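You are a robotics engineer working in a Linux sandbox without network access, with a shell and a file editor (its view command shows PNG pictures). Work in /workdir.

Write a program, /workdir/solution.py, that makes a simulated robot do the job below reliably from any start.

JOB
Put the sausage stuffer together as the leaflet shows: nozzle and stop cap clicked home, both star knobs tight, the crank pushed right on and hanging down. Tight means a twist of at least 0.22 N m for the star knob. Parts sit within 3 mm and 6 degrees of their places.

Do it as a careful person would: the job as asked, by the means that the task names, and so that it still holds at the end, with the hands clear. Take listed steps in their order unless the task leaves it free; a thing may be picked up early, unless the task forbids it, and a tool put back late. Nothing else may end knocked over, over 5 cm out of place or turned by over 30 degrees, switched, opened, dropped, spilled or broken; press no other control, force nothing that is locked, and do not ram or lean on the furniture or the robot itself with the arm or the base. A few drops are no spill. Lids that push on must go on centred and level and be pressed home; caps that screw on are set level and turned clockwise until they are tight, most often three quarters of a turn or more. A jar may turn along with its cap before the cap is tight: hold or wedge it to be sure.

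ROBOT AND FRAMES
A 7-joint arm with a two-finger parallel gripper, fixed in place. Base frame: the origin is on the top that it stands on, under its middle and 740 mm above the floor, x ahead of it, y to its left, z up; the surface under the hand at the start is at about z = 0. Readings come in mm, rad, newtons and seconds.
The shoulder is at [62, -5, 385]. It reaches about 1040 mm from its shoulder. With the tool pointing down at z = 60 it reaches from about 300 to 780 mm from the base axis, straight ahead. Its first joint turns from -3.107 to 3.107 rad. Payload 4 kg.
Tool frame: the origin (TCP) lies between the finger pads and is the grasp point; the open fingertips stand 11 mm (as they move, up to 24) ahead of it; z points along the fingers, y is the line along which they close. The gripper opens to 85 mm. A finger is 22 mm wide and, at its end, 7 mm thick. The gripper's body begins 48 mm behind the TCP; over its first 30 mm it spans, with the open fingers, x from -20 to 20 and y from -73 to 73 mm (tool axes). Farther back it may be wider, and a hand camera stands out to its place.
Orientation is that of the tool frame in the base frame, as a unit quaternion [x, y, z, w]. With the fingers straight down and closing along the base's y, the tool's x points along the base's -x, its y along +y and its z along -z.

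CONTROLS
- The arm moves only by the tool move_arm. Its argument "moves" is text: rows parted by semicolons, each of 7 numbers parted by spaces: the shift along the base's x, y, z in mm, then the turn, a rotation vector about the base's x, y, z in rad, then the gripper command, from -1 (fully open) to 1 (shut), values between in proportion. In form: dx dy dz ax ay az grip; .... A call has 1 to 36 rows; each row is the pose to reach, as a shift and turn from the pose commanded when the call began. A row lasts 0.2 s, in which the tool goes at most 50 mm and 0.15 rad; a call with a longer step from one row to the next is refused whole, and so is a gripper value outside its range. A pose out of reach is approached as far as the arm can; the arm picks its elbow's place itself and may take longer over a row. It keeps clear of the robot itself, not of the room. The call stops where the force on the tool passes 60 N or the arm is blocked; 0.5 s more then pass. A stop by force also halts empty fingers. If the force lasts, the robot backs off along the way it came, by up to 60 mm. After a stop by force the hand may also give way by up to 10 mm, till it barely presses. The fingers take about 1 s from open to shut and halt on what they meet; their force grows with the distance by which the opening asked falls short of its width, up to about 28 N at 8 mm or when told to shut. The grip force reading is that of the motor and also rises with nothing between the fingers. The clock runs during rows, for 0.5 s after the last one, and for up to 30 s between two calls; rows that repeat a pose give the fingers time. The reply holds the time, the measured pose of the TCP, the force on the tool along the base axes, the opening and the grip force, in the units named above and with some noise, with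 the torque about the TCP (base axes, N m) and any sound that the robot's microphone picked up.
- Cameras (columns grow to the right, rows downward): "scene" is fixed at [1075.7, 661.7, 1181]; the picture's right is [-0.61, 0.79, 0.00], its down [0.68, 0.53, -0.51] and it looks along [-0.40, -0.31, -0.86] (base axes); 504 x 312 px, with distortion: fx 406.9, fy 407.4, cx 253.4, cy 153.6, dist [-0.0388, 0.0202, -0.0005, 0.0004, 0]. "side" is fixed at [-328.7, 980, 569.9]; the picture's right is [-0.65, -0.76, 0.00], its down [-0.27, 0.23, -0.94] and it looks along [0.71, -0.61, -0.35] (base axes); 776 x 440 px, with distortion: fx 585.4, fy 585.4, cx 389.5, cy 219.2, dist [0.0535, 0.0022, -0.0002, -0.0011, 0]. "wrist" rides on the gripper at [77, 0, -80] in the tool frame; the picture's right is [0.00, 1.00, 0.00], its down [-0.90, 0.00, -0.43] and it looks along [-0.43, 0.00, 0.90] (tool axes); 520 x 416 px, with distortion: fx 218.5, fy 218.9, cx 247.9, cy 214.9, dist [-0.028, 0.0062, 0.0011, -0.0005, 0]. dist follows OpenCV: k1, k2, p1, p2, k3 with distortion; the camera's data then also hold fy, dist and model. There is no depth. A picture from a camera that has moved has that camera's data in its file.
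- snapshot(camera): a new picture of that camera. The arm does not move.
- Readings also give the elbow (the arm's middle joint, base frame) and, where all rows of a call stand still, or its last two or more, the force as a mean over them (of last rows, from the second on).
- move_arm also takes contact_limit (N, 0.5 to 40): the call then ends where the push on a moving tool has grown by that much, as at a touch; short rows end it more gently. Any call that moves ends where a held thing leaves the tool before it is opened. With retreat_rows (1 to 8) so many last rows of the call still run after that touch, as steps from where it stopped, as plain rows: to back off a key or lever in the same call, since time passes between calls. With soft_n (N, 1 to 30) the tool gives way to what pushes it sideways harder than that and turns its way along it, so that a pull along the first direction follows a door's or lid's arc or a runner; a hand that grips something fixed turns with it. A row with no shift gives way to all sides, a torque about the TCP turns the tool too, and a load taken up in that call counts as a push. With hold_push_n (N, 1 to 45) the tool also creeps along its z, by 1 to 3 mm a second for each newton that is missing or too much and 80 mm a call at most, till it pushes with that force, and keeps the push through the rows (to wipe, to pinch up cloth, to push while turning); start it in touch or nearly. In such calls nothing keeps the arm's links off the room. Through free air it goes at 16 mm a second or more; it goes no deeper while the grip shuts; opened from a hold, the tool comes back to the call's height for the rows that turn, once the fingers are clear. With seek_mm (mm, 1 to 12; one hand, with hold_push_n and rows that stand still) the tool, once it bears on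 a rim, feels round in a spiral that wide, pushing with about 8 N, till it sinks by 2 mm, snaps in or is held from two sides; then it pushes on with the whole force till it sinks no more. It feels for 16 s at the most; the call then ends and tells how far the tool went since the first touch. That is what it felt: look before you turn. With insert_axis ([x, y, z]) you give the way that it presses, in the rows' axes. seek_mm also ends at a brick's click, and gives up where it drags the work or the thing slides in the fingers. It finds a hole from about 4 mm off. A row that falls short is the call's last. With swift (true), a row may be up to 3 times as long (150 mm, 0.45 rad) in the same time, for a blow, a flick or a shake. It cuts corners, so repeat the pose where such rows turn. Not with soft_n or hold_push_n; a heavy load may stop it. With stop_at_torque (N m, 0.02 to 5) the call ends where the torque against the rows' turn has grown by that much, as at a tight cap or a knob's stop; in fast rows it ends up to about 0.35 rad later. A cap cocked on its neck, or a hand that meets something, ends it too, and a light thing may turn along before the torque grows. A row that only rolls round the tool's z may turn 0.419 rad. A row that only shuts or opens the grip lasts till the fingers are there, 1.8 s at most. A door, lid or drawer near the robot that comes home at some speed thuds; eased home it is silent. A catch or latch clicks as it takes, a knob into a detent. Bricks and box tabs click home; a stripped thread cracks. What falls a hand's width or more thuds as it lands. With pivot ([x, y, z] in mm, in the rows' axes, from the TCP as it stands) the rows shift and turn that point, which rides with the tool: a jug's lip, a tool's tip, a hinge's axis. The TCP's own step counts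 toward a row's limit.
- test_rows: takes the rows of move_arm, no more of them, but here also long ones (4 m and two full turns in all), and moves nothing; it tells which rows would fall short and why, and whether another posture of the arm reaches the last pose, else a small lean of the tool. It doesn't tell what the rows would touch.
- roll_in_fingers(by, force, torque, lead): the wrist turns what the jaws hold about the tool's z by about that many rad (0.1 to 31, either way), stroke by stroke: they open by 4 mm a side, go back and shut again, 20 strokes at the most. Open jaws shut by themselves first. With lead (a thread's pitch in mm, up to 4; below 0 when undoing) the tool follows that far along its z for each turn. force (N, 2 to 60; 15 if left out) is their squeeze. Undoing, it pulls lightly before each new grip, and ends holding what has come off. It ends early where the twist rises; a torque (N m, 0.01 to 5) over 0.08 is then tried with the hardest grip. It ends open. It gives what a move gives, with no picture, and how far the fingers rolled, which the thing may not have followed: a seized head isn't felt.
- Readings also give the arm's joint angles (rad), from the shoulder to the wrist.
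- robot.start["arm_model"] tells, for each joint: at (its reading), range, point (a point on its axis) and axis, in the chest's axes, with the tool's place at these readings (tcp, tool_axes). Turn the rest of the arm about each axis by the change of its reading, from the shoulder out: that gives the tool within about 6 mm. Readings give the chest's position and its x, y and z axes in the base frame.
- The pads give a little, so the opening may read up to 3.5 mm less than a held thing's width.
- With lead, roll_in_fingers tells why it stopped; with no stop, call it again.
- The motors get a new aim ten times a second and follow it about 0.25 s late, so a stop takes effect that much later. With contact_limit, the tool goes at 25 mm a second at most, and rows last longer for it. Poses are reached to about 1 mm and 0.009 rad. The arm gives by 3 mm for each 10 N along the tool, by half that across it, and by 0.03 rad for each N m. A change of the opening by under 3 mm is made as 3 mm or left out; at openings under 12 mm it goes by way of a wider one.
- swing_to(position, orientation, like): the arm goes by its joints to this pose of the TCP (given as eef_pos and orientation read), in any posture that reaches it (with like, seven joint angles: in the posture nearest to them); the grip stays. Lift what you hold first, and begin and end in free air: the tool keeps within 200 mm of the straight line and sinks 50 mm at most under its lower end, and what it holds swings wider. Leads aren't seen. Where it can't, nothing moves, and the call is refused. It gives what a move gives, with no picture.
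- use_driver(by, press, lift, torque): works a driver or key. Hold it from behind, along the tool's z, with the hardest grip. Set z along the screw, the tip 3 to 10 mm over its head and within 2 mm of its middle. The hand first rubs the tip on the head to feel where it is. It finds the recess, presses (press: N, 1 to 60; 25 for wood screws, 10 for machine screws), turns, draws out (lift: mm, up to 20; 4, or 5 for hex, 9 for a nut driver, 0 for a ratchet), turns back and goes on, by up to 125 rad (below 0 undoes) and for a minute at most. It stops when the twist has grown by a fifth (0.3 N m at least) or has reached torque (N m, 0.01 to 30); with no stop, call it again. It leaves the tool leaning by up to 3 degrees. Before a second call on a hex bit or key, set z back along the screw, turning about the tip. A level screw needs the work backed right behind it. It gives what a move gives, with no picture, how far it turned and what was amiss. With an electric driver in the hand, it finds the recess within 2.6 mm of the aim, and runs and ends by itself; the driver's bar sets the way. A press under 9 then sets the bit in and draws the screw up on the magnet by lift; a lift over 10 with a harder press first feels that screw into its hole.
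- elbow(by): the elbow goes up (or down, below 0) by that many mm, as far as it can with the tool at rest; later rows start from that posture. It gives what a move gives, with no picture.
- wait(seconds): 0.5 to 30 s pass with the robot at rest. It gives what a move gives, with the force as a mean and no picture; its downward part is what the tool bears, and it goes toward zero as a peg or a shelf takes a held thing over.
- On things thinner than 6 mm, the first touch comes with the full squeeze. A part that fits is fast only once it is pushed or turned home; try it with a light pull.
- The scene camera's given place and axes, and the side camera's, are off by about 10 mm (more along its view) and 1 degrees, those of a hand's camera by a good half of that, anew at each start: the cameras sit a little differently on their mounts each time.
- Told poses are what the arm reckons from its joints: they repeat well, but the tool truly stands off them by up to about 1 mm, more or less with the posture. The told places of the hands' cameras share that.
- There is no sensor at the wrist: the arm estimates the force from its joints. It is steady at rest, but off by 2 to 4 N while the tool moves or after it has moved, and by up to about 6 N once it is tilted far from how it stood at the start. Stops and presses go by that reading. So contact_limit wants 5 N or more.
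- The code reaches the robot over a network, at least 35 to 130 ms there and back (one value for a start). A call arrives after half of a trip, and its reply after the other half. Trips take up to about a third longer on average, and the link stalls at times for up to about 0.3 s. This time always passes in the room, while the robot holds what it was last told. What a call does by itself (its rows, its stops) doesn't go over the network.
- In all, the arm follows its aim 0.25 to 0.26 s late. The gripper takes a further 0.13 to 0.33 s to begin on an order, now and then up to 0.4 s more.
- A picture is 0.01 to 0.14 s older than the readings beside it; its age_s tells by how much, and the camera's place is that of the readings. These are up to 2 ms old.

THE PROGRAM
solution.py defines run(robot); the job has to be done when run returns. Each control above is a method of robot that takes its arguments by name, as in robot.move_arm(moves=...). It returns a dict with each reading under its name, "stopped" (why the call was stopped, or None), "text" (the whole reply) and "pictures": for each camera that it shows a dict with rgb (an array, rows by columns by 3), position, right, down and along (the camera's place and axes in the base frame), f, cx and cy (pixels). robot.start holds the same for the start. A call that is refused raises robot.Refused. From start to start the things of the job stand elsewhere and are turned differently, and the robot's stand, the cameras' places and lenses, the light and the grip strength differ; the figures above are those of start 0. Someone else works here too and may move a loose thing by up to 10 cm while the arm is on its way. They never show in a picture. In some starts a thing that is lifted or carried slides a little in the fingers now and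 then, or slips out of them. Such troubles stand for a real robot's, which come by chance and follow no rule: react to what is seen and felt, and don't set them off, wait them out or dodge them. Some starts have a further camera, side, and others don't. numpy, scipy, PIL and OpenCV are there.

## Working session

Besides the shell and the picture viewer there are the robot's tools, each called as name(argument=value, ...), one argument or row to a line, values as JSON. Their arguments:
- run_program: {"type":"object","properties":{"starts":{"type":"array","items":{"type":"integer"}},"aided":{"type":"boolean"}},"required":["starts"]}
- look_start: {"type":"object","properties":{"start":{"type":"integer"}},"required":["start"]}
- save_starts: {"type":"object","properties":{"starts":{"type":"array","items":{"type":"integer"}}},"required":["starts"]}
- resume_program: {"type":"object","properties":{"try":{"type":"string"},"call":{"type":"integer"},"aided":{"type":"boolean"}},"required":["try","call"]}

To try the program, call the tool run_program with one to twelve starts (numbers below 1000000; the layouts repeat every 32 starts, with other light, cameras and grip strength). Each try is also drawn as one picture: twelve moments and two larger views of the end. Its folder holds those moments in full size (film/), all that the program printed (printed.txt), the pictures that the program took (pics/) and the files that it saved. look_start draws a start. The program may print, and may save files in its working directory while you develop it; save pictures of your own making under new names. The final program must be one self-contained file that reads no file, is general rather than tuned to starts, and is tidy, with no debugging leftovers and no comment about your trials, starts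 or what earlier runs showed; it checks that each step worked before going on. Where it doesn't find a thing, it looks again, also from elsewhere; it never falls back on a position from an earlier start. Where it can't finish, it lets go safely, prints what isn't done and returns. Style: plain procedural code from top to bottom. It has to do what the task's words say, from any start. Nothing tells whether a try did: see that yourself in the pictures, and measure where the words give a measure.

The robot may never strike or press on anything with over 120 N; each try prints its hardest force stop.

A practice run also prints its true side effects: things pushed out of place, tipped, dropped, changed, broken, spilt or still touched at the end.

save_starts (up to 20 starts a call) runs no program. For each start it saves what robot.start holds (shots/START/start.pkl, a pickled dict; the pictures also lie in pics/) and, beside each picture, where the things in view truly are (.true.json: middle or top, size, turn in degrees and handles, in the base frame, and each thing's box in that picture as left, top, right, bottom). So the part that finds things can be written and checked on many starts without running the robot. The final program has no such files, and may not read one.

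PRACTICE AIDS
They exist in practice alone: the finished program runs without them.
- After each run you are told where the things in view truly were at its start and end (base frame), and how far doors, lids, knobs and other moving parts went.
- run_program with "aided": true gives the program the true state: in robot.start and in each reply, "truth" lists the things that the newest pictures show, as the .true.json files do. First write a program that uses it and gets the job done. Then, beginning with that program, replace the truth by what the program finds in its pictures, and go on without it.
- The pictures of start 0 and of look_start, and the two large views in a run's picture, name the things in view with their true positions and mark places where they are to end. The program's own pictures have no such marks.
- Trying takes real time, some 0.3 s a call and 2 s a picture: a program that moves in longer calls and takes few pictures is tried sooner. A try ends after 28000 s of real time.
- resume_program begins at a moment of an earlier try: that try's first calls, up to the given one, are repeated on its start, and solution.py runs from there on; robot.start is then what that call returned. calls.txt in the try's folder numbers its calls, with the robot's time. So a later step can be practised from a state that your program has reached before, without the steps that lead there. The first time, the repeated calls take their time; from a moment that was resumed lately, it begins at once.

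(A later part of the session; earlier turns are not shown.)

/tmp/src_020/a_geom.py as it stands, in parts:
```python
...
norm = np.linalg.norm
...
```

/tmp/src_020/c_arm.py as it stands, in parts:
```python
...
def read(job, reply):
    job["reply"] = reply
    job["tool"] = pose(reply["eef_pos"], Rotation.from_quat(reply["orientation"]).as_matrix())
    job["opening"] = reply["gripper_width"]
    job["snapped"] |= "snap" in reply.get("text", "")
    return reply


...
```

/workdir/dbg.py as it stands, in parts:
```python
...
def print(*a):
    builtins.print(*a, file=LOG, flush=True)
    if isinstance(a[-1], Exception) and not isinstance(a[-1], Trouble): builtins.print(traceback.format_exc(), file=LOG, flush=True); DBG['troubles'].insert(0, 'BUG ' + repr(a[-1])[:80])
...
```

run_program(
  starts=[1,5,12,13,3,6,7,10,64,68,73,78],
  aided=true,
)

```text
start 1: the program ran to its end; ended at 1639 s after 747 calls; force stops 0; side effects: none; picture: runs/020_start1/film.png
truly, at the start (base frame, mm): locking pin middle [435.0, -335.0, 8.0], turned -93.0 degrees; stuffer barrel middle [307.0, -145.0, 50.0], turned 120.0 degrees; stuffer piston middle [145.0, -368.0, 89.0], turned 35.0 degrees; gearbox bridge middle [651.0, -134.0, 22.0], turned -102.0 degrees; stuffer crank middle [783.0, -167.0, 29.0], turned -166.0 degrees; stuffer nozzle middle [797.0, -306.0, 26.0], turned 70.0 degrees; star knob middle [550.0, -398.0, 15.0], turned 126.0 degrees; star knob middle [643.0, -367.0, 15.0], turned -87.0 degrees; round stop cap middle [388.0, -403.0, 14.0], turned 169.0 degrees; leaflet middle [379.0, 81.0, 133.0], turned 0.0 degrees
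truly, at the end (base frame, mm): locking pin middle [481.0, -290.0, 41.0], turned 79.0 degrees; stuffer barrel middle [469.0, -220.0, 102.0], turned -165.0 degrees; stuffer piston middle [469.0, -220.0, 141.0], turned 64.0 degrees; gearbox bridge middle [469.0, -247.0, 174.0], turned 0.0 degrees; stuffer crank middle [481.0, -298.0, 147.0], turned 0.0 degrees; stuffer nozzle middle [470.0, -337.0, 27.0], turned -1.0 degrees; star knob middle [536.0, -220.0, 175.0], turned 150.0 degrees; star knob middle [404.0, -220.0, 175.0], turned -177.0 degrees; round stop cap middle [469.0, -220.0, 234.0], turned -176.0 degrees; pin block middle [300.0, -370.0, 20.0], turned 0.0 degrees
done: ['crank'] troubles 2 ['the fingers did not close on the pin', 'the piston does not go in'] sim 1639 s
calls 747 pictures 86 real 2075 s

start 5: the program ran to its end; ended at 1725 s after 833 calls; force stops 0; side effects: none; picture: runs/020_start5/film.png
truly, at the start (base frame, mm): locking pin middle [592.0, 148.0, 9.0], turned -59.0 degrees; stuffer barrel middle [613.0, 48.0, 50.0], turned -76.0 degrees; stuffer piston middle [872.0, 262.0, 89.0], turned 20.0 degrees; gearbox bridge middle [507.0, 352.0, 22.0], turned 134.0 degrees; stuffer crank middle [39.0, 265.0, 29.0], turned 150.0 degrees; stuffer nozzle middle [292.0, 327.0, 26.0], turned -68.0 degrees; star knob middle [341.0, 127.0, 15.0], turned 99.0 degrees; star knob middle [258.0, 126.0, 15.0], turned -14.0 degrees; round stop cap middle [717.0, 320.0, 14.0], turned -85.0 degrees; leaflet middle [442.0, -143.0, 133.0], turned -179.0 degrees; pin block middle [650.0, 320.0, 20.0], turned 180.0 degrees
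truly, at the end (base frame, mm): locking pin middle [469.0, 239.0, 41.0], turned 30.0 degrees; stuffer barrel middle [480.0, 170.0, 102.0], turned 149.0 degrees; stuffer piston middle [480.0, 170.0, 141.0], turned -25.0 degrees; gearbox bridge middle [481.0, 197.0, 174.0], turned 180.0 degrees; stuffer crank middle [468.0, 248.0, 147.0], turned 180.0 degrees; stuffer nozzle middle [480.0, 287.0, 27.0], turned -180.0 degrees; star knob middle [546.0, 170.0, 175.0], turned -169.0 degrees; star knob middle [414.0, 170.0, 175.0], turned 8.0 degrees; round stop cap middle [480.0, 170.0, 234.0], turned -116.0 degrees; pin block middle [650.0, 320.0, 20.0], turned 180.0 degrees
done: ['crank'] troubles 1 ['the pin slipped'] sim 1724 s
calls 833 pictures 98 real 2171 s

start 12: the program ran to its end; ended at 1556 s after 770 calls; force stops 0; side effects: none; picture: runs/020_start12/film.png
truly, at the start (base frame, mm): locking pin middle [490.0, -390.0, 8.0], turned -81.0 degrees; stuffer barrel middle [253.0, -170.0, 50.0], turned 140.0 degrees; stuffer piston middle [126.0, -243.0, 89.0], turned -1.0 degrees; gearbox bridge middle [665.0, -154.0, 22.0], turned 177.0 degrees; stuffer crank middle [813.0, -264.0, 29.0], turned -44.0 degrees; stuffer nozzle middle [704.0, -409.0, 26.0], turned 88.0 degrees; star knob middle [471.0, -334.0, 15.0], turned -107.0 degrees; star knob middle [629.0, -328.0, 15.0], turned 71.0 degrees; round stop cap middle [181.0, -427.0, 14.0], turned -36.0 degrees; pin block middle [250.0, -370.0, 20.0], turned 0.0 degrees
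truly, at the end (base frame, mm): locking pin middle [431.0, -290.0, 41.0], turned -176.0 degrees; stuffer barrel middle [420.0, -220.0, 102.0], turned 142.0 degrees; stuffer piston middle [420.0, -220.0, 141.0], turned 3.0 degrees; gearbox bridge middle [419.0, -248.0, 174.0], turned 0.0 degrees; stuffer crank middle [432.0, -299.0, 147.0], turned 0.0 degrees; stuffer nozzle middle [420.0, -337.0, 27.0], turned 2.0 degrees; star knob middle [354.0, -220.0, 175.0], turned 140.0 degrees; star knob middle [486.0, -220.0, 175.0], turned 89.0 degrees; round stop cap middle [420.0, -220.0, 234.0], turned -23.0 degrees; pin block middle [250.0, -370.0, 20.0], turned 0.0 degrees
done: ['crank'] troubles 3 ['the crank slipped'] sim 1556 s
calls 770 pictures 93 real 1964 s

start 13: the program ran to its end; ended at 2461 s after 1293 calls; force stops 0; side effects: none; picture: runs/020_start13/film.png
truly, at the start (base frame, mm): locking pin middle [197.0, -248.0, 8.0], turned -114.0 degrees; stuffer barrel middle [225.0, -351.0, 50.0], turned -62.0 degrees; stuffer piston middle [426.0, -110.0, 89.0], turned 5.0 degrees; gearbox bridge middle [694.0, -132.0, 22.0], turned 59.0 degrees; stuffer crank middle [915.0, -90.0, 29.0], turned -96.0 degrees; stuffer nozzle middle [796.0, -389.0, 26.0], turned 75.0 degrees; star knob middle [638.0, -336.0, 15.0], turned 74.0 degrees; star knob middle [855.0, -240.0, 15.0], turned 77.0 degrees; round stop cap middle [489.0, -378.0, 14.0], turned 156.0 degrees; leaflet middle [428.0, 93.0, 133.0], turned 3.0 degrees; pin block middle [350.0, -370.0, 20.0], turned 0.0 degrees
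truly, at the end (base frame, mm): locking pin middle [532.0, -290.0, 41.0], turned 26.0 degrees; stuffer barrel middle [519.0, -220.0, 102.0], turned -93.0 degrees; stuffer piston middle [520.0, -221.0, 141.0], turned -12.0 degrees; gearbox bridge middle [519.0, -248.0, 174.0], turned 0.0 degrees; stuffer crank middle [915.0, -90.0, 29.0], turned -96.0 degrees; stuffer nozzle middle [520.0, -337.0, 27.0], turned -2.0 degrees; star knob middle [586.0, -220.0, 175.0], turned 105.0 degrees; star knob middle [454.0, -220.0, 175.0], turned -49.0 degrees; round stop cap middle [537.0, -233.0, 209.0], turned -142.0 degrees; pin block middle [350.0, -370.0, 20.0], turned 0.0 degrees
done: ['knob 2'] troubles 10 ['the pin slipped', 'the bridge slipped', 'the cap is not to be seen'] sim 2461 s
calls 1293 pictures 168 real 2950 s

start 3: the program ran to its end; ended at 1404 s after 638 calls; force stops 0; side effects: none; picture: runs/020_start3/film.png
truly, at the start (base frame, mm): locking pin middle [205.0, -220.0, 8.0], turned 35.0 degrees; stuffer barrel middle [118.0, -359.0, 50.0], turned 24.0 degrees; stuffer piston middle [371.0, -120.0, 89.0], turned -140.0 degrees; gearbox bridge middle [566.0, -117.0, 22.0], turned -17.0 degrees; stuffer crank middle [797.0, -317.0, 29.0], turned -170.0 degrees; stuffer nozzle middle [660.0, -305.0, 26.0], turned 98.0 degrees; star knob middle [596.0, -226.0, 15.0], turned 136.0 degrees; star knob middle [788.0, -133.0, 15.0], turned 17.0 degrees; round stop cap middle [317.0, -293.0, 14.0], turned -147.0 degrees; leaflet middle [548.0, 89.0, 133.0], turned 8.0 degrees; nozzle rest middle [657.0, -305.0, 13.0], turned 8.0 degrees
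truly, at the end (base frame, mm): locking pin middle [482.0, -289.0, 41.0], turned 121.0 degrees; stuffer barrel middle [469.0, -220.0, 102.0], turned -7.0 degrees; stuffer piston middle [470.0, -221.0, 141.0], turned -141.0 degrees; gearbox bridge middle [469.0, -248.0, 174.0], turned 0.0 degrees; stuffer crank middle [482.0, -298.0, 147.0], turned 0.0 degrees; stuffer nozzle middle [470.0, -337.0, 27.0], turned 1.0 degrees; star knob middle [404.0, -220.0, 175.0], turned 2.0 degrees; star knob middle [536.0, -220.0, 175.0], turned 116.0 degrees; round stop cap middle [470.0, -221.0, 234.0], turned -132.0 degrees; nozzle rest middle [657.0, -305.0, 13.0], turned 8.0 degrees; pin block middle [300.0, -370.0, 20.0], turned 0.0 degrees
done: ['crank'] troubles 0 [] sim 1404 s
calls 638 pictures 75 real 1796 s

start 6: the program ran to its end; ended at 1386 s after 590 calls; force stops 0; side effects: none; picture: runs/020_start6/film.png
truly, at the start (base frame, mm): locking pin middle [399.0, -62.0, 8.0], turned -43.0 degrees; stuffer barrel middle [234.0, -91.0, 50.0], turned -86.0 degrees; stuffer piston middle [252.0, -219.0, 89.0], turned 109.0 degrees; gearbox bridge middle [784.0, -28.0, 22.0], turned 114.0 degrees; stuffer crank middle [846.0, -199.0, 29.0], turned -61.0 degrees; stuffer nozzle middle [710.0, -348.0, 26.0], turned 67.0 degrees; star knob middle [563.0, -145.0, 15.0], turned 31.0 degrees; star knob middle [608.0, -235.0, 15.0], turned -94.0 degrees; round stop cap middle [162.0, -287.0, 14.0], turned 22.0 degrees; leaflet middle [374.0, 141.0, 133.0], turned 0.0 degrees
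truly, at the end (base frame, mm): locking pin middle [432.0, -240.0, 41.0], turned 165.0 degrees; stuffer barrel middle [420.0, -170.0, 102.0], turned -146.0 degrees; stuffer piston middle [420.0, -170.0, 141.0], turned 124.0 degrees; gearbox bridge middle [419.0, -198.0, 174.0], turned 0.0 degrees; stuffer crank middle [432.0, -248.0, 147.0], turned 0.0 degrees; stuffer nozzle middle [420.0, -287.0, 26.0], turned 169.0 degrees; star knob middle [354.0, -170.0, 175.0], turned -36.0 degrees; star knob middle [486.0, -170.0, 175.0], turned -75.0 degrees; round stop cap middle [420.0, -170.0, 234.0], turned 37.0 degrees; pin block middle [250.0, -320.0, 20.0], turned 0.0 degrees
done: ['crank'] troubles 0 [] sim 1386 s
calls 590 pictures 68 real 1753 s

start 7: the program ran to its end; ended at 1452 s after 702 calls; force stops 0; side effects: none; picture: runs/020_start7/film.png
truly, at the start (base frame, mm): locking pin middle [36.0, -322.0, 8.0], turned -173.0 degrees; stuffer barrel middle [342.0, -116.0, 50.0], turned -171.0 degrees; stuffer piston middle [213.0, -235.0, 89.0], turned -90.0 degrees; gearbox bridge middle [536.0, -103.0, 22.0], turned 66.0 degrees; stuffer crank middle [790.0, -123.0, 29.0], turned -47.0 degrees; stuffer nozzle middle [541.0, -415.0, 26.0], turned 77.0 degrees; star knob middle [526.0, -308.0, 15.0], turned -116.0 degrees; star knob middle [722.0, -293.0, 15.0], turned -150.0 degrees; round stop cap middle [315.0, -456.0, 14.0], turned -161.0 degrees; pin block middle [200.0, -370.0, 20.0], turned 0.0 degrees
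truly, at the end (base frame, mm): locking pin middle [381.0, -290.0, 41.0], turned 161.0 degrees; stuffer barrel middle [370.0, -220.0, 102.0], turned 112.0 degrees; stuffer piston middle [370.0, -221.0, 141.0], turned -77.0 degrees; gearbox bridge middle [370.0, -248.0, 174.0], turned 0.0 degrees; stuffer crank middle [382.0, -298.0, 147.0], turned 0.0 degrees; stuffer nozzle middle [370.0, -337.0, 27.0], turned 177.0 degrees; star knob middle [436.0, -220.0, 175.0], turned -76.0 degrees; star knob middle [304.0, -220.0, 175.0], turned -179.0 degrees; round stop cap middle [370.0, -221.0, 234.0], turned -116.0 degrees; pin block middle [200.0, -370.0, 20.0], turned 0.0 degrees; nozzle rest middle [537.0, -414.0, 13.0], turned -13.0 degrees
done: ['crank'] troubles 1 ['the bridge slipped'] sim 1452 s
calls 702 pictures 83 real 1889 s

start 10: the program ran to its end; ended at 1399 s after 634 calls; force stops 0; side effects: none; picture: runs/020_start10/film.png
truly, at the start (base frame, mm): locking pin middle [554.0, -325.0, 8.0], turned 131.0 degrees; stuffer barrel middle [325.0, -160.0, 50.0], turned 84.0 degrees; stuffer piston middle [112.0, -260.0, 89.0], turned -47.0 degrees; gearbox bridge middle [850.0, 70.0, 22.0], turned -162.0 degrees; stuffer crank middle [802.0, -131.0, 29.0], turned -23.0 degrees; stuffer nozzle middle [795.0, -357.0, 26.0], turned 90.0 degrees; star knob middle [653.0, -278.0, 15.0], turned 30.0 degrees; star knob middle [729.0, -207.0, 15.0], turned 129.0 degrees; round stop cap middle [256.0, -336.0, 14.0], turned 158.0 degrees; leaflet middle [421.0, 113.0, 133.0], turned -7.0 degrees; pin block middle [350.0, -320.0, 20.0], turned 0.0 degrees
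truly, at the end (base frame, mm): locking pin middle [532.0, -240.0, 41.0], turned 116.0 degrees; stuffer barrel middle [520.0, -170.0, 102.0], turned -171.0 degrees; stuffer piston middle [520.0, -170.0, 141.0], turned 88.0 degrees; gearbox bridge middle [519.0, -197.0, 174.0], turned 0.0 degrees; stuffer crank middle [532.0, -248.0, 147.0], turned 0.0 degrees; stuffer nozzle middle [520.0, -287.0, 27.0], turned 1.0 degrees; star knob middle [454.0, -170.0, 175.0], turned -31.0 degrees; star knob middle [586.0, -170.0, 175.0], turned 172.0 degrees; round stop cap middle [520.0, -170.0, 234.0], turned -143.0 degrees; pin block middle [350.0, -320.0, 20.0], turned 0.0 degrees
done: ['crank'] troubles 0 [] sim 1399 s
calls 634 pictures 71 real 1770 s

start 64: the program ran to its end; ended at 798 s after 537 calls; force stops 0; side effects: stuffer nozzle on the floor; picture: runs/020_start64/film.png
truly, at the start (base frame, mm): locking pin middle [836.0, 199.0, 8.0], turned 61.0 degrees; stuffer barrel middle [616.0, 103.0, 50.0], turned -4.0 degrees; stuffer piston middle [707.0, 231.0, 89.0], turned 49.0 degrees; gearbox bridge middle [378.0, 113.0, 22.0], turned -2.0 degrees; stuffer crank middle [233.0, 163.0, 29.0], turned 116.0 degrees; stuffer nozzle middle [369.0, 378.0, 26.0], turned -76.0 degrees; star knob middle [341.0, 214.0, 15.0], turned -101.0 degrees; star knob middle [354.0, 287.0, 15.0], turned 116.0 degrees; round stop cap middle [808.0, 268.0, 14.0], turned -2.0 degrees; leaflet middle [556.0, -83.0, 133.0], turned 176.0 degrees; nozzle rest middle [373.0, 379.0, 13.0], turned -167.0 degrees
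truly, at the end (base frame, mm): locking pin middle [836.0, 199.0, 8.0], turned 61.0 degrees; stuffer barrel middle [616.0, 103.0, 50.0], turned -4.0 degrees; stuffer piston middle [707.0, 231.0, 89.0], turned 49.0 degrees; gearbox bridge middle [378.0, 113.0, 22.0], turned -2.0 degrees; stuffer crank middle [233.0, 163.0, 29.0], turned 116.0 degrees; stuffer nozzle middle [236.0, 591.0, -725.0], turned -97.0 degrees; star knob middle [341.0, 214.0, 15.0], turned -101.0 degrees; star knob middle [354.0, 287.0, 15.0], turned 116.0 degrees; round stop cap middle [808.0, 268.0, 14.0], turned -2.0 degrees; pin block middle [700.0, 370.0, 20.0], turned 180.0 degrees
done: [] troubles 8 ['the nozzle slipped', 'the nozzle is not to be seen'] sim 798 s
calls 537 pictures 78 real 972 s

start 68: the program ran to its end; ended at 1313 s after 584 calls; force stops 0; side effects: none; picture: runs/020_start68/film.png
truly, at the start (base frame, mm): locking pin middle [315.0, -71.0, 8.0], turned -145.0 degrees; stuffer barrel middle [484.0, 316.0, 50.0], turned -138.0 degrees; stuffer piston middle [340.0, -196.0, 89.0], turned 88.0 degrees; gearbox bridge middle [636.0, 382.0, 22.0], turned 35.0 degrees; stuffer crank middle [759.0, 481.0, 29.0], turned 39.0 degrees; stuffer nozzle middle [730.0, 159.0, 26.0], turned 142.0 degrees; star knob middle [624.0, 209.0, 15.0], turned -143.0 degrees; star knob middle [712.0, 295.0, 15.0], turned -75.0 degrees; round stop cap middle [392.0, 27.0, 14.0], turned -71.0 degrees; leaflet middle [246.0, 385.0, 133.0], turned 50.0 degrees
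truly, at the end (base frame, mm): locking pin middle [546.0, 136.0, 41.0], turned -130.0 degrees; stuffer barrel middle [488.0, 177.0, 102.0], turned -152.0 degrees; stuffer piston middle [488.0, 176.0, 141.0], turned 156.0 degrees; gearbox bridge middle [507.0, 157.0, 174.0], turned 45.0 degrees; stuffer crank middle [551.0, 130.0, 147.0], turned 45.0 degrees; stuffer nozzle middle [570.0, 94.0, 27.0], turned 46.0 degrees; star knob middle [441.0, 130.0, 175.0], turned 132.0 degrees; star knob middle [535.0, 224.0, 175.0], turned -37.0 degrees; round stop cap middle [488.0, 176.0, 234.0], turned -66.0 degrees; nozzle rest middle [728.0, 157.0, 13.0], turned 51.0 degrees; pin block middle [474.0, -49.0, 20.0], turned 45.0 degrees
done: ['crank'] troubles 0 [] sim 1312 s
calls 584 pictures 67 real 1706 s

start 73: the program ran to its end; ended at 1488 s after 897 calls; force stops 0; side effects: none; picture: runs/020_start73/film.png
truly, at the start (base frame, mm): locking pin middle [513.0, -343.0, 8.0], turned 115.0 degrees; stuffer barrel middle [310.0, -182.0, 50.0], turned -27.0 degrees; stuffer piston middle [87.0, -240.0, 89.0], turned 0.0 degrees; gearbox bridge middle [549.0, -72.0, 22.0], turned 6.0 degrees; stuffer crank middle [896.0, -254.0, 29.0], turned 84.0 degrees; stuffer nozzle middle [672.0, -350.0, 26.0], turned 102.0 degrees; star knob middle [753.0, -60.0, 15.0], turned 180.0 degrees; star knob middle [873.0, -192.0, 15.0], turned 168.0 degrees; round stop cap middle [210.0, -258.0, 14.0], turned -106.0 degrees; leaflet middle [433.0, 126.0, 133.0], turned -4.0 degrees
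truly, at the end (base frame, mm): locking pin middle [222.0, -379.0, 27.0], turned -66.0 degrees; stuffer barrel middle [310.0, -182.0, 50.0], turned -27.0 degrees; stuffer piston middle [87.0, -240.0, 89.0], turned 0.0 degrees; gearbox bridge middle [549.0, -72.0, 22.0], turned 6.0 degrees; stuffer crank middle [896.0, -254.0, 29.0], turned 84.0 degrees; stuffer nozzle middle [520.0, -287.0, 27.0], turned 0.0 degrees; star knob middle [753.0, -60.0, 15.0], turned 180.0 degrees; star knob middle [873.0, -192.0, 15.0], turned 168.0 degrees; round stop cap middle [210.0, -258.0, 14.0], turned -106.0 degrees; nozzle rest middle [668.0, -350.0, 13.0], turned 11.0 degrees; pin block middle [350.0, -320.0, 20.0], turned 0.0 degrees
done: ['nozzle'] troubles 10 ['no clear way for the hand', 'the fingers did not close on the pin', 'the pin slipped', 'the pin is not to be seen'] sim 1488 s
calls 897 pictures 129 real 1788 s

start 78: the program ran to its end; ended at 1429 s after 689 calls; force stops 0; side effects: none; picture: runs/020_start78/film.png
truly, at the start (base frame, mm): locking pin middle [438.0, -427.0, 8.0], turned 159.0 degrees; stuffer barrel middle [275.0, -235.0, 50.0], turned -150.0 degrees; stuffer piston middle [352.0, -396.0, 89.0], turned 121.0 degrees; gearbox bridge middle [591.0, -125.0, 22.0], turned 80.0 degrees; stuffer crank middle [775.0, -204.0, 29.0], turned 173.0 degrees; stuffer nozzle middle [674.0, -413.0, 26.0], turned 99.0 degrees; star knob middle [559.0, -336.0, 15.0], turned -38.0 degrees; star knob middle [593.0, -264.0, 15.0], turned 36.0 degrees; round stop cap middle [165.0, -431.0, 14.0], turned 93.0 degrees; leaflet middle [394.0, 104.0, 133.0], turned 0.0 degrees
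truly, at the end (base frame, mm): locking pin middle [431.0, -290.0, 41.0], turned -178.0 degrees; stuffer barrel middle [420.0, -220.0, 102.0], turned -44.0 degrees; stuffer piston middle [420.0, -220.0, 141.0], turned 135.0 degrees; gearbox bridge middle [419.0, -247.0, 174.0], turned 0.0 degrees; stuffer crank middle [432.0, -298.0, 147.0], turned 0.0 degrees; stuffer nozzle middle [420.0, -337.0, 26.0], turned 4.0 degrees; star knob middle [354.0, -220.0, 175.0], turned -83.0 degrees; star knob middle [486.0, -220.0, 175.0], turned 47.0 degrees; round stop cap middle [420.0, -220.0, 234.0], turned 138.0 degrees; pin block middle [250.0, -370.0, 20.0], turned 0.0 degrees
done: ['crank'] troubles 1 ['the bridge slipped'] sim 1429 s
calls 689 pictures 83 real 1812 s
```

```bash
cd /workdir; head -30 runs/020_start64/log.txt | cut -c1-220; echo ------; grep -v "sightings" runs/020_start73/log.txt | sed -n 1,70p | cut -c1-200
```

```text
  sightings rest pic 8 ['0.20 [ 157. -159.    6.] tip 0']
== nozzle (call 62, 238 s real)
 plan nozzle cost 0.5 lean 15>0 width 20 opening 42 to tip 90
  approach nozzle pic 10 ok sup 0.58 col 0.84 [0.2 -0.3 -0.2 | 0.0 -0.1 -0.1] w=41.4
  look_in_hand nozzle pic 11 ok sup 0.58 col 0.69 [0.1 -0.1 -0.1 | 0.0 -0.1 0.1] w=20.4
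   #88 move_arm {} t=152 F=[ 2.   0.1 -1. ] M=[0.04, 0.26, -0.2] w=0.0 stopped in row 5: the held thing left the tool; the commanded pose is now the measured one
Trouble: the nozzle slipped
   #89 wait {} t=154 F=[ 2.1  0.1 -1. ] M=[0.04, 0.23, -0.21] w=0.0 heard: thud
  sightings nozzle pic 14 ['0.14 [ 44. -79.  27.] tip 123', '0.12 [ 74. -38.  27.] tip 74', '0.10 [149. 164.  27.] tip 87']
  sightings nozzle pic 17 ['0.16 [ 62. 208.  15.] tip 100', '0.15 [ 57. 206.  28.] tip 88', '0.15 [122. 200.  31.] tip 119']
  sightings nozzle pic 20 ['0.18 [-177.  227.   22.] tip 77', '0.17 [-63. -88.  31.] tip 110', '0.16 [-97.   7.  28.] tip 78']
  sightings nozzle pic 23 ['0.18 [150. 200.  13.] tip 98', '0.18 [123. 203.  12.] tip 96', '0.16 [ 58. 188.  33.] tip 114']
Trouble: the nozzle is not to be seen
== nozzle (call 175, 430 s real)
  sightings nozzle pic 26 ['0.16 [ 62. 208.  12.] tip 96', '0.15 [122. 200.  32.] tip 119', '0.14 [123. 204.  12.] tip 97']
  sightings nozzle pic 29 ['0.17 [-178.  227.   23.] tip 86', '0.17 [-98.   9.  30.] tip 74', '0.17 [-62. -88.  31.] tip 110']
  sightings nozzle pic 32 ['0.18 [154. 199.  14.] tip 99', '0.17 [123. 203.  12.] tip 92', '0.16 [170. 219.  15.] tip 78']
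Trouble: the nozzle is not to be seen
== nozzle (call 234, 516 s real)
  sightings nozzle pic 35 ['0.16 [ 59. 208.  13.] tip 97', '0.15 [ 55. 206.  27.] tip 85', '0.15 [ 71. 207.  12.] tip 96']
  sightings nozzle pic 38 ['0.18 [-178.  227.   22.] tip 76', '0.18 [-98.  11.  29.] tip 73', '0.17 [-62. -88.  31.] tip 110']
  sightings nozzle pic 41 ['0.18 [123. 203.  12.] tip 96', '0.18 [150. 200.  14.] tip 98', '0.14 [172. 226.  14.] tip 91']
Trouble: the nozzle is not to be seen
== nozzle (call 293, 601 s real)
  sightings nozzle pic 44 ['0.16 [ 58. 208.  14.] tip 98', '0.16 [ 55. 206.  28.] tip 85', '0.14 [122. 203.  12.] tip 96']
  sightings nozzle pic 47 ['0.19 [-176.  227.   22.] tip 92', '0.18 [-98.  10.  29.] tip 73', '0.17 [-63. -88.  31.] tip 110']
  sightings nozzle pic 50 ['0.18 [123. 203.  12.] tip 96', '0.17 [150. 200.  13.] tip 98', '0.16 [ 59. 187.  34.] tip 114']
Trouble: the nozzle is not to be seen
== nozzle (call 352, 694 s real)
  sightings nozzle pic 53 ['0.16 [ 62. 208.  12.] tip 96', '0.15 [ 55. 206.  27.] tip 85', '0.14 [122. 204.  12.] tip 97']
------
Trouble: no clear way for the hand
== nozzle (call 61, 256 s real)
 plan pin cost 4.2 lean 15>15 width 15 opening 37 to tip 90
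  approach pin pic 11 ok sup 0.66 col 0.93 [-0.8 0.3 0.0 | -0.0 0.0 -2.3] w=36.9
Trouble: the fingers did not close on the pin
== nozzle (call 90, 324 s real)
  look_over pin pic 13 BAD sup 0.00 col 0.00 [-0.0 0.0 0.0 | -0.0 0.0 -0.0] w=36.9
 plan pin cost 4.2 lean 17>15 width 15 opening 37 to tip 90
  approach pin pic 20 ok sup 0.61 col 0.89 [-0.3 -0.3 -0.1 | 0.0 -0.0 0.3] w=36.9
  look_in_hand pin pic 21 ok sup 0.57 col 0.93 [-0.4 0.3 -0.5 | -0.2 2.0 1.0] w=14.8
  look_in_hand pin pic 22 ok sup 0.61 col 0.95 [-0.1 -0.3 -0.4 | 0.5 -0.4 0.3] w=14.8
 plan nozzle cost 0.5 lean 15>0 width 20 opening 42 to tip 90
  approach nozzle pic 23 ok sup 0.62 col 0.90 [-0.2 0.4 -0.5 | -0.0 0.0 -0.0] w=41.6
  look_in_hand nozzle pic 24 ok sup 0.67 col 0.67 [-0.3 -0.3 0.3 | 0.1 -0.4 -0.0] w=20.3
  look_in_hand nozzle pic 25 ok sup 0.73 col 0.69 [0.2 -0.3 -0.0 | 0.1 -0.1 -0.2] w=20.3
  stuffer pic 25 sup 0.00 [0. 0. 0.]
    -> part at [0.1 0.0 15.3 | -0.7 0.1 0.1]
   #196 move_arm {'hold_push_n': 10} t=330 F=[ -2.  -10.7  -1. ] M=[0.28, -0.43, 0.05] w=20.3 
    -> part at [0.1 0.3 9.0 | -0.9 -0.0 0.1]
   #197 move_arm {'hold_push_n': 26} t=332 F=[  2.  -26.6  -4.4] M=[-0.04, -0.13, 0.03] w=20.3 heard: snap
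    -> part at [0.2 0.1 0.1 | -1.9 -0.2 0.5]
   #198 move_arm {'hold_push_n': 2} t=335 F=[-1.  -4.7  0.2] M=[0.14, -0.32, -0.14] w=20.3 
    -> part at [0.3 -0.5 -0.3 | -0.5 -0.1 0.1]
  stuffer pic 26 sup 0.57 [0.2 0.4 0.1]
  look_at_seat nozzle pic 26 ok sup 0.61 col 0.92 [-0.1 -0.6 -0.8 | 0.3 -0.3 0.0] w=31.7
  SEAT nozzle gap -0.8 snapped
== pin (call 203, 518 s real)
 plan pin cost 2.7 lean 45>45 width 15 opening 37 to tip 0
  approach pin pic 28 ok sup 0.65 col 0.95 [-4.1 1.9 0.0 | 0.0 -0.0 0.1] w=36.9
  look_in_hand pin pic 29 ok sup 0.53 col 0.89 [-1.1 0.1 -0.1 | 0.4 2.1 -0.6] w=14.8
   #229 move_arm {} t=377 F=[ 0.1 -2.1  1.6] M=[0.06, 0.09, 0.04] w=0.0 heard: thud / stopped in row 6: the held thing left the tool; the commanded pose is now the measured one
Trouble: the pin slipped
Trouble: the pin is not to be seen
== pin (call 354, 771 s real)
Trouble: the pin is not to be seen
== pin (call 453, 956 s real)
Trouble: the pin is not to be seen
== pin (call 533, 1112 s real)
Trouble: the pin is not to be seen
== pin (call 612, 1259 s real)
Trouble: the pin is not to be seen
== pin (call 733, 1487 s real)
Trouble: the pin is not to be seen
== pin (call 811, 1629 s real)
Trouble: the pin is not to be seen
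Not done: fit pin, fit barrel, fit piston, fit bridge, fit knob 1, fit knob 2, tighten knob 2, tighten knob 1, fit cap, fit crank
```

```bash
cd /workdir; grep -n "" runs/020_start13/log.txt | sed -n '/== cap/,$p' | head -40 | cut -c1-220; echo; for s in 1 5 12 13 7 78; do echo "== $s"; grep -B4 "Trouble" runs/020_start$s/log.txt | grep -v sightings | head -24 | cut -c1-190; done
```

```text
172:== cap (call 706, 1848 s real)
173: plan cap cost 0.6 lean 0>0 width 26 opening 48 to tip 0
174:  approach cap pic 85 ok sup 0.40 col 0.96 [-0.5 0.4 -0.2 | 0.0 0.0 0.2] w=48.1
175:  look_in_hand cap pic 86 ok sup 0.33 col 0.91 [0.4 0.2 -0.2 | -0.2 -0.8 -0.0] w=26.9
176:  look_in_hand cap pic 87 ok sup 0.28 col 0.88 [-5.2 0.1 -1.9 | -0.2 -1.6 0.0] w=26.0
177:  stuffer pic 87 sup 0.42 [-0.6  0.1  0.1]
178:    -> part at [0.2 -0.2 7.0 | -0.0 -0.0 -0.0]
179:   #738 move_arm {'hold_push_n': 16} t=1526 F=[-1.5 -2.  14.8] M=[0.36, 0.04, 0.01] w=26.0 
180:    -> part at [0.4 -1.9 6.2 | -0.3 -0.3 0.1]
181:   #739 move_arm {'hold_push_n': 25} t=1529 F=[ 3.5 -6.2 21.2] M=[0.28, -0.04, 0.02] w=26.0 
182:    -> part at [4.5 -6.9 0.5 | -0.9 -0.9 0.0]
183:   #740 move_arm {'hold_push_n': 34} t=1532 F=[ 10.8 -11.4  31.8] M=[0.59, -0.12, -0.11] w=26.0 
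184:    -> part at [10.0 -13.1 -31.8 | -0.9 -2.0 -0.2]
185:   #741 move_arm {'hold_push_n': 2} t=1534 F=[ 21.  -15.9   2.5] M=[-0.02, -0.4, -0.18] w=26.0 
186:    -> part at [10.0 -13.0 -31.2 | -1.6 -1.6 -0.2]
187:  stuffer pic 88 sup 0.45 [-0.6  0.2  0.1]
188:  look_at_seat cap pic 88 BAD sup 0.10 col 0.17 [-0.5 0.2 7.8 | -0.0 -0.0 -0.0] w=37.5
189:  stuffer pic 89 sup 0.51 [-0.3 -0.2  0. ]
190:  look_at_seat cap pic 89 BAD sup 0.19 col 0.09 [-0.1 0.0 4.2 | -0.0 -0.0 -0.0] w=37.3
191:  stuffer pic 90 sup 0.52 [-0.  -0.5  0.1]
192:  look_at_seat cap pic 90 BAD sup 0.18 col 0.08 [-0.4 0.1 11.1 | -0.0 -0.0 0.0] w=37.5
193:  stuffer pic 91 sup 0.52 [ 0.2 -0.6  0.1]
194:  look_at_seat cap pic 91 BAD sup 0.15 col 0.17 [0.2 -0.2 4.2 | 0.0 0.0 0.0] w=37.3
195:  stuffer pic 92 sup 0.48 [-0.3  0.1  0. ]
196:  look_at_seat cap pic 92 BAD sup 0.10 col 0.08 [0.0 0.1 3.4 | -0.0 0.0 -0.0] w=37.5
197:  sightings cap pic 95 ['0.08 [184. 197.  16.] tip 129', '0.08 [200. 237.  15.] tip 130', '0.08 [184. 182.  18.] tip 154']
198:  sightings cap pic 98 ['0.09 [45. 97. 16.] tip 124', '0.08 [-95.  75.  12.] tip 82', '0.08 [173. 215.  12.] tip 85']
199:  sightings cap pic 101 ['0.11 [-550.   91.   16.] tip 154', '0.11 [-478.  102.   14.] tip 85', '0.11 [-519.   78.   16.] tip 155']
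200:  sightings cap pic 104 ['0.13 [ 22. -98.  11.] tip 2', '0.13 [  25. -106.   18.] tip 152', '0.11 [44. 42. 17.] tip 155']
201:Trouble: the cap is not to be seen
202:== cap (call 858, 2144 s real)
203:  sightings cap pic 107 ['0.11 [59. 78. 18.] tip 129', '0.08 [44. 96. 18.] tip 156', '0.08 [-103.   80.   13.] tip 84']
204:  sightings cap pic 110 ['0.13 [-461.  111.   17.] tip 128', '0.12 [-456.  104.   13.] tip 85', '0.11 [-521.   78.   16.] tip 156']
205:  sightings cap pic 113 ['0.14 [ 22. -99.  11.] tip 1', '0.13 [  25. -106.   19.] tip 152', '0.11 [43. 43. 17.] tip 155']
206:Trouble: the cap is not to be seen
207:== cap (call 919, 2250 s real)
208:  sightings cap pic 116 ['0.08 [43. 96. 18.] tip 156', '0.08 [174. 215.  13.] tip 85', '0.08 [-94.  75.  12.] tip 83']
209:  sightings cap pic 119 ['0.11 [-520.   77.   16.] tip 156', '0.10 [-481.   93.   17.] tip 154', '0.10 [-476.   94.   12.] tip 84']
210:  sightings cap pic 122 ['0.13 [ 22. -98.  11.] tip 2', '0.11 [598.  90.  13.] tip 132', '0.11 [  24. -108.   18.] tip 152']
211:Trouble: the cap is not to be seen

== 1
  SEAT nozzle gap 0.1 snapped
== pin (call 136, 396 s real)
 plan pin cost 3.2 lean 55>35 width 15 opening 37 to tip 0
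  approach pin pic 19 ok sup 0.65 col 0.93 [-0.7 -3.4 0.0 | -0.0 -0.0 -0.7] w=37.1
Trouble: the fingers did not close on the pin
--
    -> part at [-0.5 -0.7 6.1 | 0.1 0.0 0.0]
   #376 move_arm {'hold_push_n': 10, 'seek_mm': 3} t=660 F=[ 1.8 -0.7  6.3] M=[-0.05, -0.03, 0.12] w=14.0 the tool went since the first touch: [0.2, 1.2, -0.9]
    -> part at [0.6 -1.9 5.0 | -0.5 0.0 1.8]
    -> part at [0.8 1.9 109.6 | 0.3 -0.2 1.9]
Trouble: the piston does not go in
== 5
 plan pin None 
 plan pin cost 7.0 lean 28>15 width 18 opening 40 to tip 90
  approach pin pic 25 ok sup 0.52 col 0.90 [-0.1 -0.0 -0.0 | -0.0 0.0 0.2] w=40.9
   #198 move_arm {} t=332 F=[0.9 2.5 1.8] M=[-0.11, 0.06, -0.14] w=0.0 stopped in row 3: the held thing left the tool; the commanded pose is now the measured one
Trouble: the pin slipped
== 12
 plan crank cost 3.5 lean 24>24 width 22 opening 44 to tip 0
  approach crank pic 62 ok sup 0.62 col 0.79 [-1.1 0.1 0.8 | 0.1 -0.1 0.1] w=44.5
  look_in_hand crank pic 63 ok sup 0.54 col 0.90 [-0.4 -0.3 -0.7 | -0.1 0.3 0.1] w=21.6
   #550 move_arm {} t=1232 F=[-0.3  0.  -0.1] M=[-0.33, -0.13, 0.05] w=0.0 stopped in row 4: the held thing left the tool; the commanded pose is now the measured one
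Trouble: the crank slipped
--
 plan crank cost 3.2 lean 12>12 width 22 opening 44 to tip 0
  approach crank pic 71 ok sup 0.57 col 0.83 [-0.2 -0.1 0.1 | 0.0 -0.1 0.2] w=43.9
  look_in_hand crank pic 72 ok sup 0.49 col 0.71 [-0.5 -0.0 -0.6 | -0.1 -0.2 0.2] w=22.0
   #616 move_arm {} t=1328 F=[-0.5  0.3  0.5] M=[-0.41, -0.2, -0.06] w=0.0 stopped in row 4: the held thing left the tool; the commanded pose is now the measured one
Trouble: the crank slipped
--
 plan crank cost 2.6 lean 45>45 width 22 opening 44 to tip 90
  approach crank pic 80 ok sup 0.62 col 0.71 [0.5 1.3 0.1 | -0.1 0.0 0.3] w=43.9
  look_in_hand crank pic 81 ok sup 0.60 col 0.72 [-0.3 0.3 0.0 | 0.1 0.2 -0.2] w=22.0
   #680 move_arm {} t=1424 F=[-2.9  0.1  0.5] M=[-0.21, -0.33, 0.18] w=0.0 stopped in row 5: the held thing left the tool; the commanded pose is now the measured one
Trouble: the crank slipped
== 13
 plan pin cost 4.4 lean 28>28 width 15 opening 37 to tip 90
  approach pin pic 24 ok sup 0.46 col 0.94 [-0.7 0.8 -0.1 | -0.0 -0.0 -1.0] w=36.3
  look_in_hand pin pic 25 ok sup 0.34 col 0.95 [-0.5 0.0 -0.4 | 0.1 -0.7 0.2] w=15.2
   #202 move_arm {} t=348 F=[-0.2  0.9 -1.3] M=[0.2, 0.19, -0.24] w=0.0 stopped in row 5: the held thing left the tool; the commanded pose is now the measured one
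Trouble: the pin slipped
--
 plan bridge cost 0.3 lean 0>0 width 44 opening 66 to tip 0
  approach bridge pic 53 ok sup 0.48 col 0.94 [-1.0 0.8 1.1 | -0.2 -0.0 0.2] w=65.5
  look_in_hand bridge pic 54 ok sup 0.39 col 0.87 [-0.6 0.1 -0.6 | -0.1 0.0 0.1] w=43.9
   #431 move_arm {} t=707 F=[ 0.5 -0.8 -0.8] M=[0.26, -0.07, -0.16] w=30.4 heard: thud / stopped in row 13: the held thing left the tool; the commanded pose is now the measured one
Trouble: the bridge slipped
--
Trouble: the cap is not to be seen
== cap (call 858, 2144 s real)
Trouble: the cap is not to be seen
== cap (call 919, 2250 s real)
Trouble: the cap is not to be seen
== cap (call 981, 2359 s real)
Trouble: the cap is not to be seen
== cap (call 1042, 2472 s real)
Trouble: the cap is not to be seen
== cap (call 1103, 2585 s real)
Trouble: the cap is not to be seen
== cap (call 1164, 2706 s real)
== 7
 plan bridge cost 0.4 lean 12>12 width 44 opening 66 to tip 0
  approach bridge pic 38 ok sup 0.54 col 0.89 [-0.7 0.1 1.1 | 0.0 0.0 -0.1] w=65.9
  look_in_hand bridge pic 39 ok sup 0.45 col 0.88 [-0.1 -0.4 -0.4 | -0.2 0.2 0.0] w=44.0
   #304 move_arm {} t=487 F=[-1.1  1.  -1. ] M=[0.07, 0.0, -0.26] w=31.4 heard: thud / stopped in row 4: the held thing left the tool; the commanded pose is now the measured one
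Trouble: the bridge slipped
== 78
 plan bridge cost 0.4 lean 12>12 width 44 opening 66 to tip 0
  approach bridge pic 39 ok sup 0.65 col 0.87 [-0.3 -0.2 1.8 | -0.1 -0.2 0.1] w=66.0
  look_in_hand bridge pic 40 ok sup 0.52 col 0.86 [-0.3 0.2 -0.6 | -0.1 -0.1 -0.0] w=43.9
   #317 move_arm {} t=505 F=[1.6 1.1 0.4] M=[-0.05, 0.08, 0.31] w=31.5 heard: thud / stopped in row 1: the held thing left the tool; the commanded pose is now the measured one
Trouble: the bridge slipped
```

```bash
cd /workdir; sed -n 84,90p runs/020_start64/calls.txt | cut -c1-700; python3 mon.py 020 520 3 13:86 13:87 13:88 64:11 64:12 73:30; cat mon.py; sed -n '/== piston/,/== bridge/p' runs/020_start1/log.txt | cut -c1-170 | head -50
```

```text
84 147.0 s wait
85 148.2 s move_arm
86 149.2 s wait
87 149.2 s snapshot
88 151.5 s move_arm
89 154.1 s wait
90 155.2 s move_arm
import sys,glob,cv2,pickle,numpy as np
ims=[]; W=int(sys.argv[2]); cols=int(sys.argv[3]); run=sys.argv[1]; st='*'
for a in sys.argv[4:]:
    if ':' in a: st,a=a.split(':')
    d=glob.glob('runs/%s_start%s'%(run,st))[0]; crop=None
    if a.endswith('c'): a=a[:-1]; crop=1
    if a[0]=='p':
        im=cv2.resize(pickle.load(open(d+'/p%03d.pkl'%int(a[1:]),'rb'))[0]['image'][:,:,::-1].copy(),None,fx=2,fy=2,interpolation=cv2.INTER_CUBIC); L=[im]
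    else: L=[cv2.imread(f) for f in sorted(glob.glob(d+'/o%03d_*.jpg'%int(a)))]
    for im in L:
        if crop: im=im[330:770,222:772].copy()
        im=cv2.resize(im,(W,int(W*.8)),interpolation=cv2.INTER_AREA if not crop else cv2.INTER_CUBIC); cv2.putText(im,'%s:%s'%(st,a),(5,int(W*.8)-8),0,.6,(0,255,255),2); ims.append(im)
while len(ims)%cols: ims.append(ims[0]*0)
cv2.imwrite('v/a.png',np.vstack([np.hstack(ims[i:i+cols]) for i in range(0,len(ims),cols)]))
== piston (call 320, 700 s real)
 plan piston cost 0.2 lean 12>12 width 14 opening 36 to tip 0
  approach piston pic 42 ok sup 0.56 col 0.95 [0.6 0.2 0.5 | 0.1 -0.1 -1.8] w=35.6
  look_in_hand piston pic 43 ok sup 0.54 col 0.91 [-1.1 0.5 -2.1 | 0.1 0.9 0.1] w=14.0
  look_in_hand piston pic 44 ok sup 0.53 col 0.94 [0.1 0.1 -0.6 | -0.0 -0.1 0.1] w=14.0
  stuffer pic 44 sup 0.54 [-0.2 -0.4  0.1]
   #353 move_arm {'contact_limit': 8} t=569 F=[ 1.2 -0.4 -1.1] M=[0.07, 0.22, 0.07] w=14.0 stopped in row 3: TOUCH
    -> part at [-0.7 0.8 8.3 | 0.2 0.2 0.1]
   #354 move_arm {'hold_push_n': 10} t=572 F=[-1.3  0.7  8.6] M=[0.13, 0.31, 0.08] w=14.0 
    -> part at [-0.8 0.7 8.3 | 0.2 0.2 0.1]
    -> part at [-0.5 0.5 109.2 | 0.1 0.2 0.1]
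  look_in_hand piston pic 45 ok sup 0.53 col 0.91 [4.6 -0.4 1.8 | -0.1 0.3 -0.1] w=14.0
  stuffer pic 45 sup 0.56 [-0.1 -0.7  0. ]
    -> part at [-0.3 -0.1 5.8 | 0.4 0.1 -0.2]
   #365 move_arm {'hold_push_n': 10, 'seek_mm': 3} t=616 F=[2.2 0.8 6.5] M=[0.09, 0.1, 0.05] w=14.0 the tool went since the first touch: [0.4, -0.3, -1.0]
    -> part at [0.1 -1.2 5.0 | 0.0 0.1 1.4]
    -> part at [-1.6 0.5 109.2 | 0.3 0.1 1.6]
  look_in_hand piston pic 46 ok sup 0.51 col 0.93 [-0.2 0.0 -0.7 | 0.1 1.7 -0.3] w=14.0
  stuffer pic 46 sup 0.51 [-0.3 -0.4  0. ]
    -> part at [-0.5 -0.7 6.1 | 0.1 0.0 0.0]
   #376 move_arm {'hold_push_n': 10, 'seek_mm': 3} t=660 F=[ 1.8 -0.7  6.3] M=[-0.05, -0.03, 0.12] w=14.0 the tool went since the first touch: [0.2, 1.2, -0.9]
    -> part at [0.6 -1.9 5.0 | -0.5 0.0 1.8]
    -> part at [0.8 1.9 109.6 | 0.3 -0.2 1.9]
Trouble: the piston does not go in
  look_in_hand piston pic 47 ok sup 0.55 col 0.93 [-2.0 -0.0 2.9 | -0.3 2.0 0.0] w=14.0
   #389 move_arm {'contact_limit': 6} t=698 F=[-0.3  0.8 -2.4] M=[-0.04, 0.03, 0.08] w=14.0 stopped in row 5: TOUCH
== piston (call 392, 960 s real)
 plan piston cost 0.2 lean 12>12 width 14 opening 36 to tip 0
  approach piston pic 49 ok sup 0.55 col 0.96 [0.1 0.8 0.6 | 0.1 0.0 1.6] w=35.3
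  look_in_hand piston pic 50 ok sup 0.54 col 0.90 [0.6 -0.1 -0.9 | -0.0 0.0 -0.1] w=14.0
  look_in_hand piston pic 51 ok sup 0.54 col 0.94 [-1.8 0.4 -0.8 | 0.1 0.6 -0.0] w=14.0
  stuffer pic 51 sup 0.51 [-0.4 -0.3  0.1]
    -> part at [-0.0 -0.7 3.0 | -0.3 0.1 -0.1]
   #425 move_arm {'hold_push_n': 8} t=757 F=[-0.4  3.2  5.3] M=[-0.23, 0.21, 0.09] w=14.0 
    -> part at [-0.4 -0.6 2.8 | -0.2 0.0 -0.1]
   #426 move_arm {'hold_push_n': 2} t=760 F=[ 2.5  2.1 -1.3] M=[-0.15, 0.43, 0.06] w=14.0 
    -> part at [-1.0 -1.0 2.7 | -0.3 0.1 -0.1]
  stuffer pic 52 sup 0.54 [-0.2 -0.4  0.2]
  look_at_seat piston pic 52 ok sup 0.49 col 0.70 [0.6 -0.8 -2.5 | -0.4 -0.2 0.0] w=25.2
  SEAT piston gap 0.3 
== bridge (call 431, 1040 s real)
```

View /workdir/v/a.png

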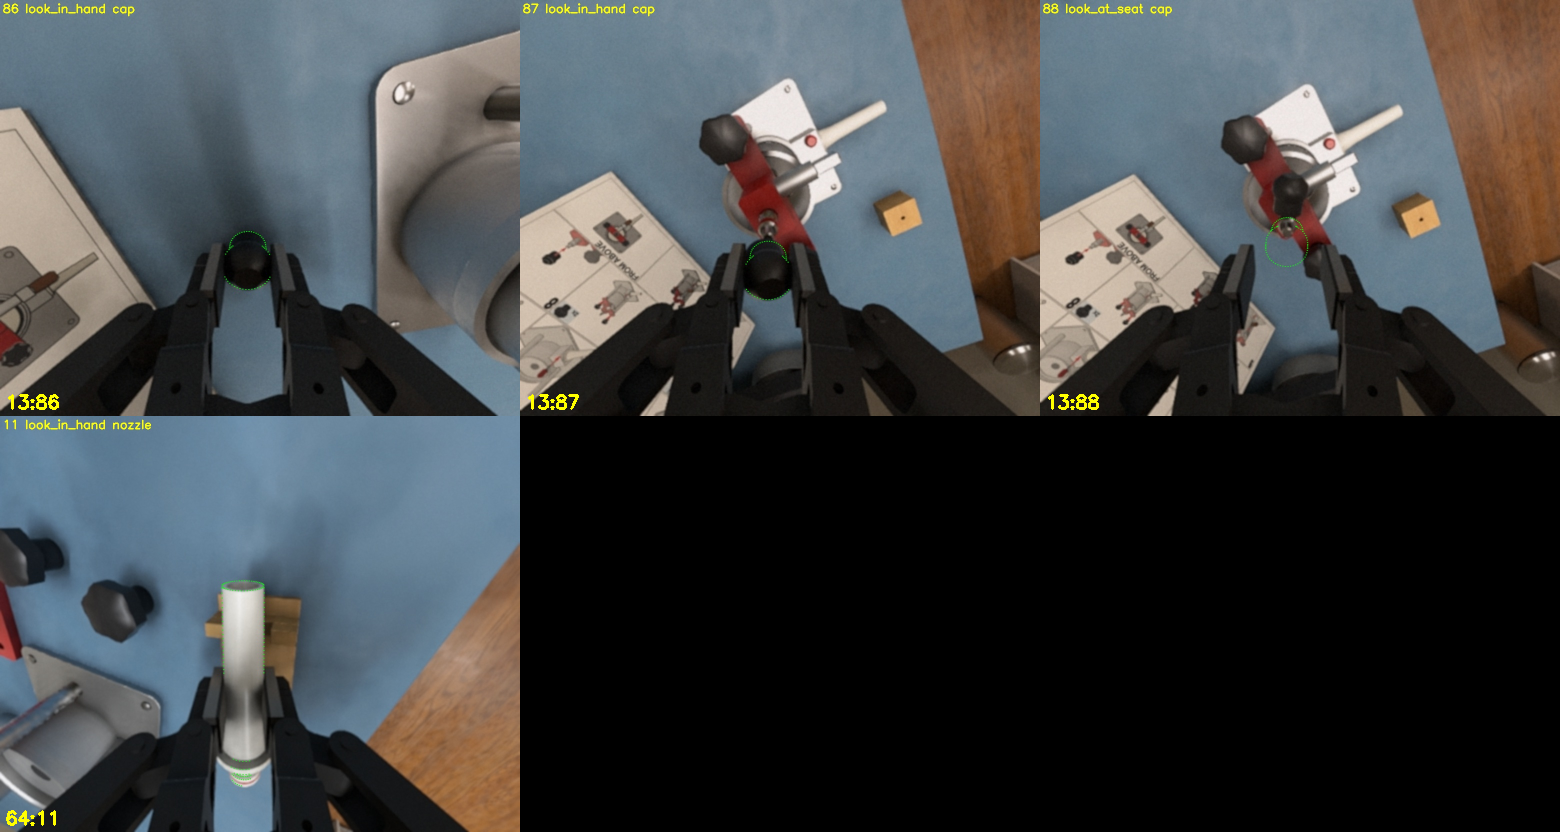

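```bash
cd /workdir; cat > slides.py <<'E'
import re,glob,sys,numpy as np
for d in sorted(glob.glob('runs/%s_start*'%sys.argv[1])):
    L=open(d+'/log.txt').read().split('\n')
    for i,l in enumerate(L):
        m=re.match(r'  look_in_hand (.*) pic (\d+) (\w+) sup (\S+) col (\S+) \[(.*)\|(.*)\]',l)
        if m:
            t=np.array(m[6].split(),float); r=np.array(m[7].split(),float)
            if np.linalg.norm(t)>2.6 or np.linalg.norm(r)>3.5 or m[3]=='BAD':
                nxt=[x for x in L[i+1:i+30] if 'SEAT' in x or 'Trouble' in x or x.startswith(' plan')][:1]
                print(d[5:],l[15:100],'=>',nxt)
E
python3 slides.py '0[12][80]' | cut -c1-170
```

```text
Traceback (most recent call last):
  File "/workdir/slides.py", line 3, in <module>
    L=open(d+'/log.txt').read().split('\n')
      ~~~~^^^^^^^^^^^^^^
FileNotFoundError: [Errno 2] No such file or directory: 'runs/010_start14/log.txt'
```

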